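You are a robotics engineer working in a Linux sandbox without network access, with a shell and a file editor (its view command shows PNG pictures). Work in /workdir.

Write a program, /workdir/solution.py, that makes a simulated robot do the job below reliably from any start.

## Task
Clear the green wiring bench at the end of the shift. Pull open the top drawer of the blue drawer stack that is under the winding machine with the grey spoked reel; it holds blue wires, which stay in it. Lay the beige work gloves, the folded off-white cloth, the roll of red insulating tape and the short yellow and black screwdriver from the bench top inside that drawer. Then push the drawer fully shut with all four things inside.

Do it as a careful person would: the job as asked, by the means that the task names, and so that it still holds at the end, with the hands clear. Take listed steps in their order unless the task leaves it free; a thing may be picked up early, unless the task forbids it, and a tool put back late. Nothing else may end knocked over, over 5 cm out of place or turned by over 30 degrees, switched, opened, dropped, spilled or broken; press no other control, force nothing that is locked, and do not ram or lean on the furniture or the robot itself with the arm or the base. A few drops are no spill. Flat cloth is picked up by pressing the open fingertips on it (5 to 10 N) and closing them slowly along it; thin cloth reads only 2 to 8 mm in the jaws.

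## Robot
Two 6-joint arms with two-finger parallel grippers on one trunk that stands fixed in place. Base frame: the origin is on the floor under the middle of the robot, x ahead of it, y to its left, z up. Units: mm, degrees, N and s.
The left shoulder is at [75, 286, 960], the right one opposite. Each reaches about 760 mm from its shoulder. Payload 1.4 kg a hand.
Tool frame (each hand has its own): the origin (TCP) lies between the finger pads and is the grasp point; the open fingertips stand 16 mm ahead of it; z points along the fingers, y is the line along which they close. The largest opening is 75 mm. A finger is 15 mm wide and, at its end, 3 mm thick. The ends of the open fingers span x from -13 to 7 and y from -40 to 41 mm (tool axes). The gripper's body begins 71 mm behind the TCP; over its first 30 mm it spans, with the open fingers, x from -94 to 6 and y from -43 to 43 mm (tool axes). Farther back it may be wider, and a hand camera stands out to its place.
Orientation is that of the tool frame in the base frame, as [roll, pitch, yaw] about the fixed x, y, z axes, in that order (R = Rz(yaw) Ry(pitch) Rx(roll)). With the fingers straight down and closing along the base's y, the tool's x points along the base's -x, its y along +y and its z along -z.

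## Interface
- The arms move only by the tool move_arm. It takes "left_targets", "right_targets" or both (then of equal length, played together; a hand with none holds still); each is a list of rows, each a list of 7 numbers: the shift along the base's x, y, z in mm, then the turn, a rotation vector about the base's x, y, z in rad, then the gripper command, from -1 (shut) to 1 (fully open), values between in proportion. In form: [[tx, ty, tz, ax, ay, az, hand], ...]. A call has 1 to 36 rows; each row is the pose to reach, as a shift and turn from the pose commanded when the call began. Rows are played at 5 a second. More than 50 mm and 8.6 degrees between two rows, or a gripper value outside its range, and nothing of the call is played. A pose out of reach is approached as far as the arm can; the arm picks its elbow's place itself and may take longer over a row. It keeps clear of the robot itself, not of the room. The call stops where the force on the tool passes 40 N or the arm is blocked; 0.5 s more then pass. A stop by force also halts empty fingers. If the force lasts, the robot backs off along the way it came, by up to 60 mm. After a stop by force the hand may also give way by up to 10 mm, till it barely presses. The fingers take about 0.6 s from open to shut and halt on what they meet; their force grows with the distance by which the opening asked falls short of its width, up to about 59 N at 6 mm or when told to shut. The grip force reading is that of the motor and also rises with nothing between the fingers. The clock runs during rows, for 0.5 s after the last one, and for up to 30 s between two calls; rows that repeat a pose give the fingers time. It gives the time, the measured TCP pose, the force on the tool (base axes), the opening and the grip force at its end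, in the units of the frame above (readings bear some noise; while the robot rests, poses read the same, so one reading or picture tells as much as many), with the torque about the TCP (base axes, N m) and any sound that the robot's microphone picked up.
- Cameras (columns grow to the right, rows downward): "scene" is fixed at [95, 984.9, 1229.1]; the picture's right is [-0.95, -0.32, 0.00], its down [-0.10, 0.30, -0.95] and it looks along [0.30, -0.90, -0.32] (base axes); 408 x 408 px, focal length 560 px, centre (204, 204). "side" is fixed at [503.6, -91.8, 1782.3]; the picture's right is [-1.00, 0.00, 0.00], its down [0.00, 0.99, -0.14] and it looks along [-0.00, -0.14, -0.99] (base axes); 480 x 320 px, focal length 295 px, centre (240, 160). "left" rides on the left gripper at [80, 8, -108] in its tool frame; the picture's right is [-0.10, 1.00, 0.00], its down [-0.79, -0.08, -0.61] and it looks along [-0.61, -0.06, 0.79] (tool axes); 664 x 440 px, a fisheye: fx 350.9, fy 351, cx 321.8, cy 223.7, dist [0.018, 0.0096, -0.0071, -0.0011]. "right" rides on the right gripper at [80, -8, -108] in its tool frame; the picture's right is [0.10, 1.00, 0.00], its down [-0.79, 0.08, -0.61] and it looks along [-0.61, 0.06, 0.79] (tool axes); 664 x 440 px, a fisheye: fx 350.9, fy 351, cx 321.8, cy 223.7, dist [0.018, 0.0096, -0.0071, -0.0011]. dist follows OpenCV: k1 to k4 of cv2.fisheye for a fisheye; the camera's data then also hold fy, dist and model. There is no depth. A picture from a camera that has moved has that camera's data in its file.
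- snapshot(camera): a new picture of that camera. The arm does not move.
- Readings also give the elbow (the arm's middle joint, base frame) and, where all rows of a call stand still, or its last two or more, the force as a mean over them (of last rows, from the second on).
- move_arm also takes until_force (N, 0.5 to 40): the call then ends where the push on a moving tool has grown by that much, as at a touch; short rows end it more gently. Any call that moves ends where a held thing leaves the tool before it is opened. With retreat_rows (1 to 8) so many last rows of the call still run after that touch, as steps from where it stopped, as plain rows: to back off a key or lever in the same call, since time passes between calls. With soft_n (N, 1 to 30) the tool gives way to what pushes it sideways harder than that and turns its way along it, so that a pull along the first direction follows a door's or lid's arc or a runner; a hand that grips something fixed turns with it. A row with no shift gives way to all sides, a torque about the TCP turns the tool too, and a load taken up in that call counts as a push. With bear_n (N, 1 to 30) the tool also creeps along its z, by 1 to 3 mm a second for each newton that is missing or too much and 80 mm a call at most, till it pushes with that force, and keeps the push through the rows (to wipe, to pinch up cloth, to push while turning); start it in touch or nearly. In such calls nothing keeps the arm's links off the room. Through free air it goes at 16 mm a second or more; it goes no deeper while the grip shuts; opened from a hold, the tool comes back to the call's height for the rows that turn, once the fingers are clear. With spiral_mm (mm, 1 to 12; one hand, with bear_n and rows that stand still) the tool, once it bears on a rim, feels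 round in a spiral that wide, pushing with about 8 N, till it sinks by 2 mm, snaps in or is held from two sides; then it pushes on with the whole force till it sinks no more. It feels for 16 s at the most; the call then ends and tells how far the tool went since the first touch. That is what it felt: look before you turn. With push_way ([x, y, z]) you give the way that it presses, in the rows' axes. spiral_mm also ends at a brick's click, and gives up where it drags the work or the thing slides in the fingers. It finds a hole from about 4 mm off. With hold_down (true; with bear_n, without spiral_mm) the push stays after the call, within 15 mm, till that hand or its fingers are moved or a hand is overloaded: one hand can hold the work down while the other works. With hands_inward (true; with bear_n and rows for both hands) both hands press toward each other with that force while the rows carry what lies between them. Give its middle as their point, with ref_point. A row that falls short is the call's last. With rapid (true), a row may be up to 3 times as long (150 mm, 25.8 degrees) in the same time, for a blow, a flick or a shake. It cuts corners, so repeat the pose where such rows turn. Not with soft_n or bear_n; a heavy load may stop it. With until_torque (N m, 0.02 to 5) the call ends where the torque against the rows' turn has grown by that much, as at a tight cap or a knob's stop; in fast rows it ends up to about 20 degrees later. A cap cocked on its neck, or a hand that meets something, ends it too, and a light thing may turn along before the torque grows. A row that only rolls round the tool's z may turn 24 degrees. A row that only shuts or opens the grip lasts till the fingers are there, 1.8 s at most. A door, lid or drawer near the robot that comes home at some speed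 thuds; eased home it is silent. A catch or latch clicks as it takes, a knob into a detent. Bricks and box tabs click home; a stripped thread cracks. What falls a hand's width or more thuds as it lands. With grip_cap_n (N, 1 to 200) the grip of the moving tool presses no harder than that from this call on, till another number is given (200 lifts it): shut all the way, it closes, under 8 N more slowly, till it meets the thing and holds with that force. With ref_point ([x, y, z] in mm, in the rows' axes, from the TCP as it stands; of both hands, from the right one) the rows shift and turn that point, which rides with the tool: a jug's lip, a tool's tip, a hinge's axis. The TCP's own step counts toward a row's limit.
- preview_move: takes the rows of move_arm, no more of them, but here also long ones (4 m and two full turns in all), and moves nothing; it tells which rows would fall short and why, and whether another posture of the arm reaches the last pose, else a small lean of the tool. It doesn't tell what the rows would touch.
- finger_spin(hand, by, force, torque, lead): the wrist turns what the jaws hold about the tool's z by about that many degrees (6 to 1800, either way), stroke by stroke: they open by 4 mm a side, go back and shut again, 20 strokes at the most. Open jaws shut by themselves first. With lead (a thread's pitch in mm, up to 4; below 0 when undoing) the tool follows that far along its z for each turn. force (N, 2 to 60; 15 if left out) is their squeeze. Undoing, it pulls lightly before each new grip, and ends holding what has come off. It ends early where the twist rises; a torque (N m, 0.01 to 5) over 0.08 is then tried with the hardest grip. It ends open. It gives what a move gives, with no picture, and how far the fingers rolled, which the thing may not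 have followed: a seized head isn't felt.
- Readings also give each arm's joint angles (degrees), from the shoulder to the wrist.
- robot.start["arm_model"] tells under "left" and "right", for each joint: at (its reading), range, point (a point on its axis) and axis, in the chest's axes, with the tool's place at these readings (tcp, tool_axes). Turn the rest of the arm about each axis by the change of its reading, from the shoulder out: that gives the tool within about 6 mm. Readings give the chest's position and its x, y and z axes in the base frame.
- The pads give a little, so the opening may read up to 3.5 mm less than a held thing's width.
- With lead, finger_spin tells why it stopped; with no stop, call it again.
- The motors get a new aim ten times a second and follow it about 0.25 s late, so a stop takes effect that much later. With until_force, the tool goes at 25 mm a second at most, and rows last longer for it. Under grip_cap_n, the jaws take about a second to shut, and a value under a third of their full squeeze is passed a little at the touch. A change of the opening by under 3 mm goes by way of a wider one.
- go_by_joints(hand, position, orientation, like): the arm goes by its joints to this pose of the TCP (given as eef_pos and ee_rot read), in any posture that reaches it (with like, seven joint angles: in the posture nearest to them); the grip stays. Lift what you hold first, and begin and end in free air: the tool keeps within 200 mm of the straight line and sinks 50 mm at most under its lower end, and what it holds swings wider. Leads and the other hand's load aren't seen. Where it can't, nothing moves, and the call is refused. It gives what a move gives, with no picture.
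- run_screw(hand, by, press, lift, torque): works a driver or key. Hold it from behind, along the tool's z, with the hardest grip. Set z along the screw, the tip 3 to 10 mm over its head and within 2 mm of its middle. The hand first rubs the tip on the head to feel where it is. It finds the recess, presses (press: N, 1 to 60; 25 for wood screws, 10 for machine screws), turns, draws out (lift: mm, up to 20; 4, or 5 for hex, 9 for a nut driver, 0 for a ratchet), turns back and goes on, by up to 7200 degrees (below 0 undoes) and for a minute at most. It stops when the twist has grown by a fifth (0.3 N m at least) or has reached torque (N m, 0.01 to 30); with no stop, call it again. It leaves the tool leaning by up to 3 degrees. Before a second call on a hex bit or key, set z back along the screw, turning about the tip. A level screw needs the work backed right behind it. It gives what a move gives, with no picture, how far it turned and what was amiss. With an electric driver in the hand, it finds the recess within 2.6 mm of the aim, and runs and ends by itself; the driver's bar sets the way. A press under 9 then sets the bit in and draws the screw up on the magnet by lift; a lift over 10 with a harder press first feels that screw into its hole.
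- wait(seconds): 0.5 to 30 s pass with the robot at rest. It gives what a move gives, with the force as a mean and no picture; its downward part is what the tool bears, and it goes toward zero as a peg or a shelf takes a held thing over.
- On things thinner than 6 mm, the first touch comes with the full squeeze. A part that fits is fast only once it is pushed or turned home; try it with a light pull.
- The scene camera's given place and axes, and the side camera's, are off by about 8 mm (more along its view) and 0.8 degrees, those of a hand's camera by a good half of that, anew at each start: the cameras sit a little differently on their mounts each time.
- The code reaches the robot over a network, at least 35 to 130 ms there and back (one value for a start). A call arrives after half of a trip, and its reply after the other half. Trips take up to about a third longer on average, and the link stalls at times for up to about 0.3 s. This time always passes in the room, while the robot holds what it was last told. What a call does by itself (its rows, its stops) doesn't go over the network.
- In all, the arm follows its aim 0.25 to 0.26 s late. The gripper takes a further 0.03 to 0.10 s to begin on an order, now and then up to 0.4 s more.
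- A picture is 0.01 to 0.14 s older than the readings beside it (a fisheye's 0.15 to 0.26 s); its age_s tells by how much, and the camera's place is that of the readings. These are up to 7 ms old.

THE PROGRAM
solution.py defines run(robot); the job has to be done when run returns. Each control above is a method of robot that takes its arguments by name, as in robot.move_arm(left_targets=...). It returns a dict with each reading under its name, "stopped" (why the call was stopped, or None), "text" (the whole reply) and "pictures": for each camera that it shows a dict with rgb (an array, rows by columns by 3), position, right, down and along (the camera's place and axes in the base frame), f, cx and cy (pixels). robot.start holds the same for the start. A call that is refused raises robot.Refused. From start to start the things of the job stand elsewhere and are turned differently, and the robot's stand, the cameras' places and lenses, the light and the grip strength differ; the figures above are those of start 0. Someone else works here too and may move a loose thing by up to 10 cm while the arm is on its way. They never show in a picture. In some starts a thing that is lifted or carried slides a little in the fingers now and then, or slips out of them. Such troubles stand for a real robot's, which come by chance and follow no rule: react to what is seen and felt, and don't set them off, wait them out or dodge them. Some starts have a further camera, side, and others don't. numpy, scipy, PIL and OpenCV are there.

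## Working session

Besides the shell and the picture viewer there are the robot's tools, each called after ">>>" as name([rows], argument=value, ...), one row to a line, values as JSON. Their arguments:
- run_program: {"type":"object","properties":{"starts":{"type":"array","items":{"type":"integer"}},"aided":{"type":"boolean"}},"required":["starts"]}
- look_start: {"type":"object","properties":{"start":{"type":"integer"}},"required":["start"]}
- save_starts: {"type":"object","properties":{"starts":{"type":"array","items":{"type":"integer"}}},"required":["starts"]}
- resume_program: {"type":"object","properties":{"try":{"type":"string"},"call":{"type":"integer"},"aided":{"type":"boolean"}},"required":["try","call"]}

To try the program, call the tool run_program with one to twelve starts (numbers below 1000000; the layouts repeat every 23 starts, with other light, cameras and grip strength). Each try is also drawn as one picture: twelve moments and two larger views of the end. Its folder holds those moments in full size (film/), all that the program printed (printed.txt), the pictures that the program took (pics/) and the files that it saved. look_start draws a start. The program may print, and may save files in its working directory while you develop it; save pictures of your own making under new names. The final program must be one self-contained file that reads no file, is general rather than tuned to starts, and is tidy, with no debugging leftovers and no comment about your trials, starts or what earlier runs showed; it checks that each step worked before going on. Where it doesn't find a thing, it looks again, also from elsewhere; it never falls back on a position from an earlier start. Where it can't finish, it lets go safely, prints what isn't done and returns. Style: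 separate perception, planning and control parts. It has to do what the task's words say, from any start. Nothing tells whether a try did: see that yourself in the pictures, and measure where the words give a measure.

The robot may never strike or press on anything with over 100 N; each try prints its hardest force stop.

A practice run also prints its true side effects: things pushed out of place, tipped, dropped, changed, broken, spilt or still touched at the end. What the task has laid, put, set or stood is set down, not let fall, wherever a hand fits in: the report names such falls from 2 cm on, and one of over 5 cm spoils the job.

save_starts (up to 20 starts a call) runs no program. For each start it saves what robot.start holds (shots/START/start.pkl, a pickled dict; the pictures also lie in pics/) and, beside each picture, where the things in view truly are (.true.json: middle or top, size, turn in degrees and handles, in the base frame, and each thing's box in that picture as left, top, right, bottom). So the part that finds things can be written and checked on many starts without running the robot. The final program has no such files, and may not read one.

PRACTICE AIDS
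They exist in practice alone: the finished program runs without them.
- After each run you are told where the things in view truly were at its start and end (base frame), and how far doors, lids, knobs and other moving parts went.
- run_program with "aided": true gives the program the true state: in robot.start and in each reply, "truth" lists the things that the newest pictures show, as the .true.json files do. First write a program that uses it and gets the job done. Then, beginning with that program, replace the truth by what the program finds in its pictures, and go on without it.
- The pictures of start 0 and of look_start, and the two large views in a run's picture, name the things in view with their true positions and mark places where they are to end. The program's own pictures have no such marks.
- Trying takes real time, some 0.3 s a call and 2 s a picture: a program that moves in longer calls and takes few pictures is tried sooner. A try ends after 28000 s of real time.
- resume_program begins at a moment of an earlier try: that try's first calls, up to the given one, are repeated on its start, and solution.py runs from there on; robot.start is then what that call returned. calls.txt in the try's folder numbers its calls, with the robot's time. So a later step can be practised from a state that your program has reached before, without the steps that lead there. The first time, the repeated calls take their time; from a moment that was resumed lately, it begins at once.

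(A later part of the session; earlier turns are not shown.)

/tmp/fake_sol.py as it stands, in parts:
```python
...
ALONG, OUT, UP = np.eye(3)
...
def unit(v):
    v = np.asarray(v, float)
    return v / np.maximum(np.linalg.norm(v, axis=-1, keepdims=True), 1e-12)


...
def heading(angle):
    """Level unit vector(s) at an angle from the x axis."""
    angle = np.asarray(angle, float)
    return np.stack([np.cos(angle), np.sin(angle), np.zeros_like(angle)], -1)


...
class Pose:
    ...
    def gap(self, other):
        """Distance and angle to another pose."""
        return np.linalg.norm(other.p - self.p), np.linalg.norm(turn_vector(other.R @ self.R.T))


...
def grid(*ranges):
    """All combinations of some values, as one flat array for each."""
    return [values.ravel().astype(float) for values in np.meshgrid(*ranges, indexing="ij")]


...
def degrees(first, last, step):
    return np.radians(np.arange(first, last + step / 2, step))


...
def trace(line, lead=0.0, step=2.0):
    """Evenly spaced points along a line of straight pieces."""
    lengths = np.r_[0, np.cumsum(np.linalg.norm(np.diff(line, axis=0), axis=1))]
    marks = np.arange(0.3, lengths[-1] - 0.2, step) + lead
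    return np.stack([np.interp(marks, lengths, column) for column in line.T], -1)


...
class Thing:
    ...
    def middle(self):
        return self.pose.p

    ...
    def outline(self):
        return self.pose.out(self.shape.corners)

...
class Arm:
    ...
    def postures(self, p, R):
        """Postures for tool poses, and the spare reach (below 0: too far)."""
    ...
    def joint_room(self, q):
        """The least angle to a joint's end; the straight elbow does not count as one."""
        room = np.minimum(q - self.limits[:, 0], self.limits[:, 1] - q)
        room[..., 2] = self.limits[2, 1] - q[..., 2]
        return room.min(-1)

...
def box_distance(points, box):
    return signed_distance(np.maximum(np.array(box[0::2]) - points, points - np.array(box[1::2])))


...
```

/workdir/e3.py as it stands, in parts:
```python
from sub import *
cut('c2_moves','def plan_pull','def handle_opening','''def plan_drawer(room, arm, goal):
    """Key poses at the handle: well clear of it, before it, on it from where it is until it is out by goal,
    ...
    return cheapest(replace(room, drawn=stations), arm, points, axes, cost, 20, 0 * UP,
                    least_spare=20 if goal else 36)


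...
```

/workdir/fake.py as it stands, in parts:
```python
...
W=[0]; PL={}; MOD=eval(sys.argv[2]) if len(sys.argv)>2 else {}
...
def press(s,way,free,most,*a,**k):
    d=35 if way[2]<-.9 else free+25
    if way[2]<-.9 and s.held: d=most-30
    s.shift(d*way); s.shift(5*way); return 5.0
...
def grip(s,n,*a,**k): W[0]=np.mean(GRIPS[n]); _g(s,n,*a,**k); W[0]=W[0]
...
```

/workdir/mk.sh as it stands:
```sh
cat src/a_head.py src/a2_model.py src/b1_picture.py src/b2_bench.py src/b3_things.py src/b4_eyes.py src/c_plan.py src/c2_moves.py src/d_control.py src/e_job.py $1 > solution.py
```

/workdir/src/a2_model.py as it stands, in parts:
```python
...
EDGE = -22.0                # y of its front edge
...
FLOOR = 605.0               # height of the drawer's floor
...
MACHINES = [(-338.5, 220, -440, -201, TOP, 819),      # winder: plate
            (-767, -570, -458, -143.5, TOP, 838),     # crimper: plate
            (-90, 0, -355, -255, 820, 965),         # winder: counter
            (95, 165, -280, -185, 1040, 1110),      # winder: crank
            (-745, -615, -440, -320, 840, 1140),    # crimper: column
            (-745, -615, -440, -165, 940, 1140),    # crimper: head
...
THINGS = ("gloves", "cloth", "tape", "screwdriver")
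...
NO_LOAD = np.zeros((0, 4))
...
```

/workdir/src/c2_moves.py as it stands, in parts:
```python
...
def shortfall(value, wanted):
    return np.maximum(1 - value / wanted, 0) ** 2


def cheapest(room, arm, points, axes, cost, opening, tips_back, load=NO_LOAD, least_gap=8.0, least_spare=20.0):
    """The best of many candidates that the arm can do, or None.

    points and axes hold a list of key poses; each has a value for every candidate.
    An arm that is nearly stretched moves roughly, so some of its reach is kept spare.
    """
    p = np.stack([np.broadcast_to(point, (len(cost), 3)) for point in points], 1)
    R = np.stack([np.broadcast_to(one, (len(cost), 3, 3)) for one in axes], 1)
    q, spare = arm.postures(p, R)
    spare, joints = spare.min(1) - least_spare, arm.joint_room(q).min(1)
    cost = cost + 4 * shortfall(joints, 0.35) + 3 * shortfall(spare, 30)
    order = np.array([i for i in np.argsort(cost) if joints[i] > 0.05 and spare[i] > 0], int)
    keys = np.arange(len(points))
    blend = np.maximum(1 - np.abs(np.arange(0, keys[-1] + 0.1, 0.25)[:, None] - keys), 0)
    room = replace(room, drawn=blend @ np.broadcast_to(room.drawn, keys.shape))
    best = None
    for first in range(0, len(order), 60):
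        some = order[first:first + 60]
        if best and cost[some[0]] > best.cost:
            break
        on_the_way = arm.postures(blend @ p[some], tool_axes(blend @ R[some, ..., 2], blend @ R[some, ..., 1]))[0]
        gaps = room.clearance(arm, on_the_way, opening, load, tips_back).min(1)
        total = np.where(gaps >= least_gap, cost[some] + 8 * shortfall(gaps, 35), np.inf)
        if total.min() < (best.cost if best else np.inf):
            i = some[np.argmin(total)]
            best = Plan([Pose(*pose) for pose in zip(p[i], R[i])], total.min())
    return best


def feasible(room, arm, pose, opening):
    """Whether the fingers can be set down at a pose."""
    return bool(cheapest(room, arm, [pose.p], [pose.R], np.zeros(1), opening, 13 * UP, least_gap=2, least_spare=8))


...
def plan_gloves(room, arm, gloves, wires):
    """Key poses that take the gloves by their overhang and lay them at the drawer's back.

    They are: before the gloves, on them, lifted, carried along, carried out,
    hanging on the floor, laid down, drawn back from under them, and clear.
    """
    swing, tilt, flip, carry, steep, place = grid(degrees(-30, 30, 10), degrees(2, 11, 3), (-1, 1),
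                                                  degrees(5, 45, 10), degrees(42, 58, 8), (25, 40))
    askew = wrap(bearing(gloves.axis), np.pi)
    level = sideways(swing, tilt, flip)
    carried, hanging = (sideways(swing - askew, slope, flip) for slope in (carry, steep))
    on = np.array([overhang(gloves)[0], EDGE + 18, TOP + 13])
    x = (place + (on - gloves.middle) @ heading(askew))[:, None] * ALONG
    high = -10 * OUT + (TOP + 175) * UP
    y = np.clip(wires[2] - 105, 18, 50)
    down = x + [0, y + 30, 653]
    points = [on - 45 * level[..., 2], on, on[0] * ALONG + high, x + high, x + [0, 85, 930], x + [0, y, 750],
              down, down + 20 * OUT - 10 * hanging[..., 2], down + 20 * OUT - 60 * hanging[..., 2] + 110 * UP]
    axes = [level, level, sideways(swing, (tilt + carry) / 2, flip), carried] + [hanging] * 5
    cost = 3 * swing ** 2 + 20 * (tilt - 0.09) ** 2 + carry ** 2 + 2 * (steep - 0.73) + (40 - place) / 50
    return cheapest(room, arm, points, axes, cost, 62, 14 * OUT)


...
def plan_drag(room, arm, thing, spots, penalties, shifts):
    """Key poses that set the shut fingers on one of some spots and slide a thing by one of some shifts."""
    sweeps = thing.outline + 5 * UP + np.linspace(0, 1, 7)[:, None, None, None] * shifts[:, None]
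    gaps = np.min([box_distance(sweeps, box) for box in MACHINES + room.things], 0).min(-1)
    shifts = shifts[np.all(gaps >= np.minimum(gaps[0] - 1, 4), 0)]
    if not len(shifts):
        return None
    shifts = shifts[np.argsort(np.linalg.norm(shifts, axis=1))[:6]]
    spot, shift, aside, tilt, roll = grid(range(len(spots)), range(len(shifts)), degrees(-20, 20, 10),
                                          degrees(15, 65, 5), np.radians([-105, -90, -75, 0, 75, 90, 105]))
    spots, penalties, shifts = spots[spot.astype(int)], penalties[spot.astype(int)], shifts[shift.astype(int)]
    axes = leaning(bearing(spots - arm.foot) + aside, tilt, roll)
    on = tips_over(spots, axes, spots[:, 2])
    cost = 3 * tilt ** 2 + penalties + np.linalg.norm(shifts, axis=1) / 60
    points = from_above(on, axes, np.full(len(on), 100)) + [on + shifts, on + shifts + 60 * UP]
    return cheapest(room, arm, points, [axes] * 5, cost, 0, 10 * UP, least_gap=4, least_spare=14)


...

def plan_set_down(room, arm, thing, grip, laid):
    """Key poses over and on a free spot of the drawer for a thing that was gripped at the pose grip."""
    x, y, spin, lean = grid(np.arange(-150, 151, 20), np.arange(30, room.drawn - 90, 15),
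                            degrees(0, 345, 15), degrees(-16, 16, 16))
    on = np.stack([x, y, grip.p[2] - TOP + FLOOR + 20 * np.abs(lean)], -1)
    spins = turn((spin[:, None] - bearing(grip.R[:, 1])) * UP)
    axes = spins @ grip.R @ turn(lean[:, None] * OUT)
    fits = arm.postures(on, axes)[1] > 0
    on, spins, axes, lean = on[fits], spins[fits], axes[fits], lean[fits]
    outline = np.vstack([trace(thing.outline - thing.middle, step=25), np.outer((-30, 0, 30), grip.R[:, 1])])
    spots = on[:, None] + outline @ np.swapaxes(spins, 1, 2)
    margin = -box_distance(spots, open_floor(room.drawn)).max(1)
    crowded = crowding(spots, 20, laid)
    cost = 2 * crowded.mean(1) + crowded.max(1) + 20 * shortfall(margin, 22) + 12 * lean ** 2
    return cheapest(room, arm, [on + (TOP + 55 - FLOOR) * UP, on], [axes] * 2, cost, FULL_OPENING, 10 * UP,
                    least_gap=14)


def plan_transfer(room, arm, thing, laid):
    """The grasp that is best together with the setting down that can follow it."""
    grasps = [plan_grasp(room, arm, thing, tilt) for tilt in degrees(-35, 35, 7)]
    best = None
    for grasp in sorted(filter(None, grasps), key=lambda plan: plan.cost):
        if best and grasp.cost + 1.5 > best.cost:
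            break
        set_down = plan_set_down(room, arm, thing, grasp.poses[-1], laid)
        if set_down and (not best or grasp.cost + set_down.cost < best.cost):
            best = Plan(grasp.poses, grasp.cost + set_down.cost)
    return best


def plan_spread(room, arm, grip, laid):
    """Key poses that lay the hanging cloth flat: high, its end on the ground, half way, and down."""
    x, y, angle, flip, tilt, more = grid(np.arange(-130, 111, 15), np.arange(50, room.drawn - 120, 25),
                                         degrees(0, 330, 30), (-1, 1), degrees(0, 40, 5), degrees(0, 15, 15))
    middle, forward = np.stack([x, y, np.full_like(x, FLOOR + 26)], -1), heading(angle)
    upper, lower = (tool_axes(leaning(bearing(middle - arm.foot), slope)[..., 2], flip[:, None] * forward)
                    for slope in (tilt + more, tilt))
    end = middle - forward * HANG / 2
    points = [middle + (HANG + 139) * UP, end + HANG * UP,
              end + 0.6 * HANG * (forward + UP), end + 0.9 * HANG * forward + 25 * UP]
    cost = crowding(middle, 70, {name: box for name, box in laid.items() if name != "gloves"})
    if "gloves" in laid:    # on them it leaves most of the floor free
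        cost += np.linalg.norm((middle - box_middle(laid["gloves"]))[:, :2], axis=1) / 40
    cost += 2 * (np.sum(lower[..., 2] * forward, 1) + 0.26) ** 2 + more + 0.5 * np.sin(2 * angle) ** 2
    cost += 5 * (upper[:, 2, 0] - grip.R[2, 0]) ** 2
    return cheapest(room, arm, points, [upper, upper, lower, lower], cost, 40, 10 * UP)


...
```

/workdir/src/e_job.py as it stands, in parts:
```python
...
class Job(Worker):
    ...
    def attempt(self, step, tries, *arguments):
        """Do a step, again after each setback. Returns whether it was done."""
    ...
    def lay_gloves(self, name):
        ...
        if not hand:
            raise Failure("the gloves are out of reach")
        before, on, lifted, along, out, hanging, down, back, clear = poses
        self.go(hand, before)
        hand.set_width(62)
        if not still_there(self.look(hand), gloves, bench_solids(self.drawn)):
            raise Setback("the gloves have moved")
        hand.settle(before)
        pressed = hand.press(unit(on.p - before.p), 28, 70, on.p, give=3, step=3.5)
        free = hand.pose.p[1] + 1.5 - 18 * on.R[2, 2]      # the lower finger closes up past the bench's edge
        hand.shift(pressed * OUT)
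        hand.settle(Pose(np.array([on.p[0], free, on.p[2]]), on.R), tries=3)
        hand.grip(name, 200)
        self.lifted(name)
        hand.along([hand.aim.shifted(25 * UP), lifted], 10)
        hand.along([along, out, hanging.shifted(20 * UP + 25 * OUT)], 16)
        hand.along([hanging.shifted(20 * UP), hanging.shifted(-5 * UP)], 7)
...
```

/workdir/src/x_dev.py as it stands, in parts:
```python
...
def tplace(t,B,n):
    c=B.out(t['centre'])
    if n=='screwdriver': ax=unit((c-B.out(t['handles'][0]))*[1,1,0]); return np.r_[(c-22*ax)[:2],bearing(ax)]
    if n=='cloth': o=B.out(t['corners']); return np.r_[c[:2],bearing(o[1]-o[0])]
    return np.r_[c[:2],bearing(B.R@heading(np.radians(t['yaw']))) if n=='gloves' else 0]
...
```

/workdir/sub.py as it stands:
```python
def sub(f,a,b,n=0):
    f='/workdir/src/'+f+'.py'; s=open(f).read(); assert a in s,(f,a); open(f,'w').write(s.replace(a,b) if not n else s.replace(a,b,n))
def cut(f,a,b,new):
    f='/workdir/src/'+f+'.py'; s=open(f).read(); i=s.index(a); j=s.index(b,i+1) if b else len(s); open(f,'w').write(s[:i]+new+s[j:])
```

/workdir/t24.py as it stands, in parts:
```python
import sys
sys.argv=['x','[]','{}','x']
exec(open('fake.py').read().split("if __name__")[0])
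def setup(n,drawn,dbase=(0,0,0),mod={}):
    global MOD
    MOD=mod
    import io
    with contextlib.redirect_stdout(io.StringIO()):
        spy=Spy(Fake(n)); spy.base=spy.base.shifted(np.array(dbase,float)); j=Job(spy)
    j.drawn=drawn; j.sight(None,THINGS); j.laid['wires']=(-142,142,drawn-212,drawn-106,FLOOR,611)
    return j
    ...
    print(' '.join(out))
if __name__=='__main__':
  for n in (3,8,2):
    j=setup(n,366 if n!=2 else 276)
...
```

```bash
cd /workdir && cat > e4.py <<'EOF'
from sub import *
sub('c2_moves','load=NO_LOAD, least_gap=8.0, least_spare=20.0):','load=NO_LOAD, least_gap=8.0, spare=(20, 50)):')
sub('c2_moves','''    An arm that is nearly stretched moves roughly, so some of its reach is kept spare.
''','''    An arm that is nearly stretched moves roughly; spare tells how much reach must and should be left.
''')
sub('c2_moves','''    q, spare = arm.postures(p, R)
    spare, joints = spare.min(1) - least_spare, arm.joint_room(q).min(1)
    cost = cost + 4 * shortfall(joints, 0.35) + 3 * shortfall(spare, 30)
    order = np.array([i for i in np.argsort(cost) if joints[i] > 0.05 and spare[i] > 0], int)
''','''    q, left = arm.postures(p, R)
    left, joints = left.min(1), arm.joint_room(q).min(1)
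    cost = cost + 4 * shortfall(joints, 0.35) + 3 * shortfall(left - spare[1] + 30, 30)
    order = np.array([i for i in np.argsort(cost) if joints[i] > 0.05 and left[i] > spare[0]], int)
''')
sub('c2_moves','least_gap=2, least_spare=8))','least_gap=2, spare=(4, 0)))')
sub('c2_moves','''0 * UP,
                    least_spare=20 if goal else 36)''','''0 * UP,
                    least_gap=8 if goal else 2, spare=(20, 50) if goal else (10, 66))''')
sub('c2_moves','least_gap=4, least_spare=14)','least_gap=3, spare=(6, 44))')
sub('c2_moves','''    swing, tilt, flip, carry, steep, place = grid(degrees(-30, 30, 10), degrees(2, 11, 3), (-1, 1),
                                                  degrees(5, 45, 10), degrees(42, 58, 8), (25, 40))''',
'''    swing, tilt, flip, carry, steep, place, back = grid(degrees(-30, 30, 10), degrees(2, 14, 3), (-1, 1),
                                                        degrees(5, 45, 10), degrees(42, 58, 8), (25, 40), (45, 33))''')
sub('c2_moves','points = [on - 45 * level[..., 2], on,','points = [on - back[:, None] * level[..., 2], on,')
sub('c2_moves','''    return cheapest(room, arm, points, axes, cost, 62, 14 * OUT)''','''    return cheapest(room, arm, points, axes, cost + (45 - back) / 20, 62, 14 * OUT, least_gap=2, spare=(10, 50))''')
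sub('e_job','''        pressed = hand.press(unit(on.p - before.p), 28, 70, on.p, give=3, step=3.5)''','''        distance = before.gap(on)[0]
        pressed = hand.press(unit(on.p - before.p), distance - 17, distance + 25, on.p, give=3, step=3.5)''')
sub('c2_moves','def plan_set_down(room, arm, thing, grip, laid):','def plan_set_down(room, arm, thing, grip, laid, leeway=0.0):')
sub('c2_moves','''for a thing that was gripped at the pose grip."""''','''for a thing that was gripped at the pose grip.

    A plan that is made well ahead needs some leeway.
    """''')
sub('c2_moves','least_gap=14)','least_gap=8 + leeway, spare=(12 + leeway, 50))')
sub('c2_moves','grasp.poses[-1], laid)','grasp.poses[-1], laid, 5)')
sub('c2_moves','[upper, upper, lower, lower], cost, 40, 10 * UP)','[upper, upper, lower, lower], cost, 40, 10 * UP, least_gap=4, spare=(10, 50))')
EOF
python e4.py && python fake.py "[]" && cat > t25.py <<'EOF'
"""planning under displaced things"""
exec(open('t24.py').read().split("if __name__=='__main__':\n  for")[0].replace("sys.argv=['x','[]','{}','x']","ARG=sys.argv[1:]; sys.argv=['x','[]','{}','x']"))
import io
def free(j,name):
    th=j.things[name]; pts=trace(np.vstack([th.outline,th.outline[:1]]))+5*UP
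    if min(box_distance(pts,b).min() for b in MACHINES+[t.box for n,t in j.things.items() if n!=name])<5: return False
    return th.middle[1]<EDGE-35
rng=np.random.default_rng(int(ARG[0])); name=ARG[1]
for k in range(int(ARG[2])):
    n=int(rng.integers(23))
    while True:
        d=rng.uniform(40,100)*heading(rng.uniform(0,7)); d[2]=0
        j=setup(n,0,np.r_[rng.normal(size=2)*3,0],{name:d})
        if free(j,name): break
    j.drawn=272 if n in (2,15,18) else 368; j.laid['wires']=(-142,142,j.drawn-212,j.drawn-106,FLOOR,611)
    for m in THINGS[:THINGS.index(name)]:
        if m=='cloth' and n in (2,15): continue
        del j.things[m]
        if m=='gloves': j.laid[m]=(-110,155,-31,119,FLOOR,FLOOR+26)
        if m=='cloth': j.laid[m]=(-60,80,20,160,FLOOR,FLOOR+40)
    if name=='cloth' and n in (2,15): del j.things['screwdriver']
    start=j.things[name].middle.copy(); f=io.StringIO(); W[0]=0; t0=time.time()
    with contextlib.redirect_stdout(f): ok=j.attempt(j.put_away,3,name)
    L=[l.strip().split(' [')[0].replace('plan_','') for l in f.getvalue().splitlines() if not l.startswith(('  #','==','--','base','    grip','   laid','    in dr','   now'))]
    print(n,name,start[:2].round(),'%.0fs'%(time.time()-t0),'OK' if name in j.laid else 'FAIL',' | '.join(L)[:150],flush=True)
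EOF
sed -i 's/^find_in_drawer=lambda.*/find_in_drawer=lambda p,n,d:(-142,142,d-212,d-106,FLOOR,611)/' fake.py
(python t25.py 1 gloves 24 > /tmp/fa.txt; python t25.py 2 cloth 24 >> /tmp/fa.txt) & (python t25.py 3 tape 24 > /tmp/fb.txt; python t25.py 4 screwdriver 24 >> /tmp/fb.txt); wait; cat /tmp/fa.txt /tmp/fb.txt | sed -f f.sed | cut -c1-150
```

```text
10 gl [-199 -102.] 9s OK gl 1.1 s49 | drag 3.4 s41 | drag 0.8 s83 | the gl had to be drawn to the edge | gl 1.1 s49 | gl 1.1 s49
11 gl [-234 -111.] 6s OK gl 1.0 s53 | drag 8.6 s11 | drag 0.9 s55 | the gl had to be drawn to the edge | gl 1.0 s53 | gl 1.0 s53
10 gl [-275 -111.] 8s OK gl 1.0 s71 | drag 4.7 s31 | drag 0.9 s119 | the gl had to be drawn to the edge | gl 1.0 s71 | gl 1.0 s71
18 gl [-270 -118.] 35s OK gl 2.9 s131 | drag 3.3 s36 | drag 1.9 s48 | the gl had to be drawn to the edge | gl 2.9 s131 | gl 2.9 s131
18 gl [-339 -110.] 32s OK gl 2.9 s72 | drag 5.0 s27 | drag 1.5 s47 | the gl had to be drawn to the edge | gl 2.9 s72 | gl 2.9 s72
5 gl [-214 -97.] 8s OK gl 1.1 s49 | drag 3.2 s45 | drag 0.7 s78 | the gl had to be drawn to the edge | gl 1.1 s49 | gl 1.1 s49
20 gl [-171 -87.] 3s OK gl 1.0 s50 | gl 2.9 s45 | gl 1.0 s50 | gl 2.9 s45
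4 gl [-269 -116.] 9s OK gl 1.1 s50 | drag 4.4 s37 | drag 1.0 s117 | the gl had to be drawn to the edge | gl 1.1 s50 | gl 1.1 s50
22 gl [-307 -87.] 5s OK gl 1.1 s53 | gl 1.1 s53
6 gl [-180 -62.] 2s OK gl 0.9 s49 | gl 0.9 s49
21 gl [-208 -94.] 8s OK gl 1.1 s48 | drag 3.2 s47 | drag 0.6 s93 | the gl had to be drawn to the edge | gl 1.1 s48 | gl 1.1 s48
19 gl [-190 -117.] 7s OK gl 1.1 s52 | drag 4.2 s43 | drag 1.0 s49 | the gl had to be drawn to the edge | gl 1.1 s52 | gl 1.1 s52
20 gl [-223 -118.] 4s OK gl 1.3 s41 | gl 5.6 s21 | drag 1.0 s80 | the gl had to be drawn to the edge | gl 1.3 s41 | gl 5.6 s21 | gl 1.3 s41 | gl 5.
4 gl [-318 -64.] 11s OK gl 1.6 s75 | gl 1.6 s75
5 gl [-197 -123.] 7s OK gl 1.1 s53 | drag 4.3 s40 | drag 1.1 s73 | the gl had to be drawn to the edge | gl 1.1 s53 | gl 1.1 s53
13 gl [-215 -110.] 8s OK gl 1.1 s91 | drag 4.1 s41 | drag 0.9 s84 | the gl had to be drawn to the edge | gl 1.1 s91 | gl 1.1 s91
4 gl [-304 -91.] 8s OK gl 1.1 s49 | drag 3.5 s34 | drag 0.6 s147 | the gl had to be drawn to the edge | gl 1.1 s49 | gl 1.1 s49
16 gl [-304 -105.] 9s OK gl 1.1 s51 | drag 4.1 s39 | drag 0.8 s141 | the gl had to be drawn to the edge | gl 1.1 s51 | gl 1.1 s51
6 gl [-238 -119.] 6s OK gl 1.0 s54 | drag 11.3 s9 | drag 1.0 s58 | the gl had to be drawn to the edge | gl 1.0 s54 | gl 1.0 s54
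21 gl [-198 -62.] 4s OK gl 1.1 s48 | gl 1.1 s48
8 gl [-189 -80.] 5s OK gl 0.7 s82 | gl 2.1 s50 | gl 0.7 s82 | gl 2.1 s50
9 gl [-199 -85.] 2s OK gl 1.0 s52 | gl 1.0 s52
20 gl [-276 -115.] 3s OK gl 2.8 s27 | drag 1.0 s99 | the gl had to be drawn to the edge | gl 2.8 s27 | gl 2.8 s27
21 gl [-270 -118.] 9s OK gl 1.1 s50 | drag 4.6 s33 | drag 1.0 s117 | the gl had to be drawn to the edge | gl 1.1 s50 | gl 1.1 s50
19 cloth [-477 -357.] 2s OK pinch 3.5 s39 | spread 2.8 s49
6 cloth [-499 -284.] 1s OK pinch 2.2 s55 | spread 3.0 s40
19 cloth [-416 -371.] 3s OK pinch 2.9 s52 | spread 3.2 s45
15 cloth [-496 -273.] 19s OK drag 6.9 s40 | drag 5.7 s57 | pinch 3.4 s64 | spread 5.0 s36
10 cloth [-473 -383.] 5s OK drag 1.2 s41 | pinch 2.3 s52 | spread 2.2 s56
19 cloth [-446 -359.] 2s OK pinch 4.4 s32 | spread 2.8 s49
18 cloth [-449 -372.] 0s FAIL the cloth is out of reach
17 cloth [-414 -351.] 4s OK pinch 2.5 s36 | spread 2.2 s56
17 cloth [-464 -246.] 2s OK pinch 1.2 s117 | spread 2.4 s52
6 cloth [-474 -332.] 3s OK drag 1.3 s40 | pinch 2.0 s54 | spread 3.2 s41
22 cloth [-460 -243.] 2s OK pinch 1.5 s99 | spread 2.1 s51
4 cloth [-422 -372.] 4s OK pinch 2.9 s64 | spread 1.9 s53
5 cloth [-441 -351.] 3s OK pinch 2.4 s37 | spread 2.2 s55
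18 cloth [-409 -221.] 4s OK drag 3.4 s39 | drag 15.2 s17 | drag 1.4 s49 | pinch 3.7 s41 | spread 4.7 s40
12 cloth [-488 -253.] 5s OK pinch 2.0 s59 | spread 7.1 s21
18 cloth [-458 -357.] 0s FAIL the cloth is out of reach
6 cloth [-431 -243.] 1s OK pinch 1.7 s55 | spread 2.5 s41
20 cloth [-496 -330.] 4s OK pinch 4.9 s36 | spread 1.8 s125
10 cloth [-409 -257.] 2s OK pinch 1.1 s118 | spread 2.8 s42
20 cloth [-475 -318.] 3s OK drag 1.2 s49 | pinch 4.8 s25 | spread 2.0 s52
22 cloth [-455 -385.] 4s OK pinch 5.6 s22 | spread 2.4 s56
10 cloth [-418 -359.] 4s OK pinch 2.8 s46 | spread 2.1 s48
2 cloth [-449 -360.] 0s FAIL the cloth is out of reach
0 cloth [-428 -227.] 2s OK pinch 1.3 s103 | spread 2.5 s51
18 tape [ 33 -130.] 2s OK transfer 6.4 s27 | sd 4.4 s112
1 tape [ -16 -157.] 3s OK drag 3.2 s37 | transfer 2.6 s43 | sd 2.2 s64
0 tape [ -44 -131.] 3s OK drag 2.3 s38 | transfer 3.8 s42 | sd 3.3 s43
2 tape [ 65 -128.] 3s OK transfer 6.3 s28 | sd 4.4 s108
11 tape [ 44 -120.] 4s OK drag 8.7 s27 | transfer 3.4 s51 | sd 3.1 s47
8 tape [-33 -66.] 3s OK transfer 2.1 s54 | sd 1.5 s134
15 tape [ 114 -161.] 5s OK drag 2.1 s42 | transfer 4.8 s53 | sd 4.5 s107
5 tape [ -74 -129.] 2s OK transfer 2.5 s54 | sd 2.2 s66
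4 tape [ 19 -108.] 3s OK drag 2.5 s37 | transfer 2.4 s49 | sd 2.1 s62
16 tape [ 18 -152.] 4s OK drag 3.2 s36 | transfer 2.5 s46 | sd 2.1 s65
22 tape [ 18 -95.] 3s OK drag 2.2 s40 | transfer 2.5 s47 | sd 2.1 s63
14 tape [ 85 -142.] 3s OK drag 6.3 s38 | transfer 2.5 s47 | sd 2.1 s65
0 tape [ -23 -152.] 3s OK drag 3.4 s43 | transfer 3.7 s47 | sd 3.3 s42
4 tape [ -93 -148.] 2s OK transfer 2.5 s50 | sd 2.2 s59
14 tape [ -39 -162.] 3s OK drag 1.8 s48 | transfer 3.6 s33 | sd 2.2 s63
2 tape [ -11 -103.] 3s OK transfer 4.8 s47 | sd 4.4 s111
15 tape [140 -98.] 4s OK transfer 4.8 s53 | sd 4.5 s104
8 tape [ -52 -151.] 3s OK transfer 2.2 s105 | sd 1.9 s172
1 tape [ -3 -92.] 3s OK drag 2.4 s38 | transfer 2.4 s50 | sd 2.1 s64
21 tape [ -40 -119.] 2s OK transfer 3.9 s29 | sd 2.1 s61
2 tape [-44 -60.] 4s OK transfer 4.6 s49 | sd 4.5 s154
3 tape [ 102 -105.] 3s OK drag 1.7 s39 | transfer 2.4 s45 | sd 2.1 s139
3 tape [ -1 -105.] 2s OK transfer 2.3 s51 | sd 2.2 s155
6 tape [ 55 -151.] 4s OK drag 14.2 s9 | transfer 3.7 s44 | sd 3.3 s42
16 screwdriver [-476 -172.] 3s OK transfer 2.4 s143 | sd 2.3 s55
21 screwdriver [-525 -93.] 4s OK transfer 2.3 s197 | sd 2.2 s61
4 screwdriver [-525 -185.] 5s OK transfer 4.1 s100 | sd 2.8 s55
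5 screwdriver [-446 -64.] 4s OK transfer 2.4 s200 | sd 2.3 s59
2 screwdriver [-521 -159.] 5s OK drag 4.2 s35 | transfer 8.5 s43 | sd 6.8 s38
10 screwdriver [-536 -61.] 4s OK transfer 2.6 s217 | sd 2.3 s58
2 screwdriver [-464 -80.] 4s OK transfer 8.2 s51 | sd 6.7 s39
9 screwdriver [-426 -115.] 4s OK transfer 3.6 s220 | sd 3.3 s45
20 screwdriver [-466 -60.] 3s OK transfer 2.1 s133 | sd 1.4 s102
20 screwdriver [-517 -128.] 1s OK transfer 2.0 s73 | sd 1.2 s85
13 screwdriver [-545 -113.] 3s OK transfer 2.4 s220 | sd 2.3 s61
13 screwdriver [-565 -108.] 2s OK transfer 2.4 s223 | sd 2.3 s56
20 screwdriver [-581 -101.] 2s OK transfer 5.0 s129 | sd 1.3 s105
12 screwdriver [-420 -143.] 5s OK transfer 7.7 s184 | sd 7.5 s29
21 screwdriver [-447 -166.] 5s OK transfer 2.5 s114 | sd 2.2 s61
17 screwdriver [-540 -164.] 5s OK drag 1.9 s161 | transfer 2.8 s239 | sd 2.3 s60
10 screwdriver [-515 -183.] 2s OK transfer 2.5 s134 | sd 2.1 s60
7 screwdriver [-530 -71.] 2s OK transfer 2.6 s208 | sd 2.4 s53
11 screwdriver [-446 -65.] 6s OK transfer 3.6 s232 | sd 3.3 s46
6 screwdriver [-466 -173.] 4s OK transfer 5.8 s69 | sd 3.6 s33
18 screwdriver [-472 -122.] 2s OK transfer 7.3 s38 | sd 6.5 s40
2 screwdriver [-460 -81.] 4s OK transfer 8.5 s46 | sd 6.9 s37
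12 screwdriver [-505 -146.] 5s OK transfer 8.9 s207 | sd 8.5 s34
16 screwdriver [-427 -107.] 3s OK transfer 2.4 s188 | sd 2.3 s58
```

```bash
cd /workdir && python fake.py "[]" && python -c "import ast;ast.parse(open('solution.py').read());print('ok')"
```

```text
ok
```

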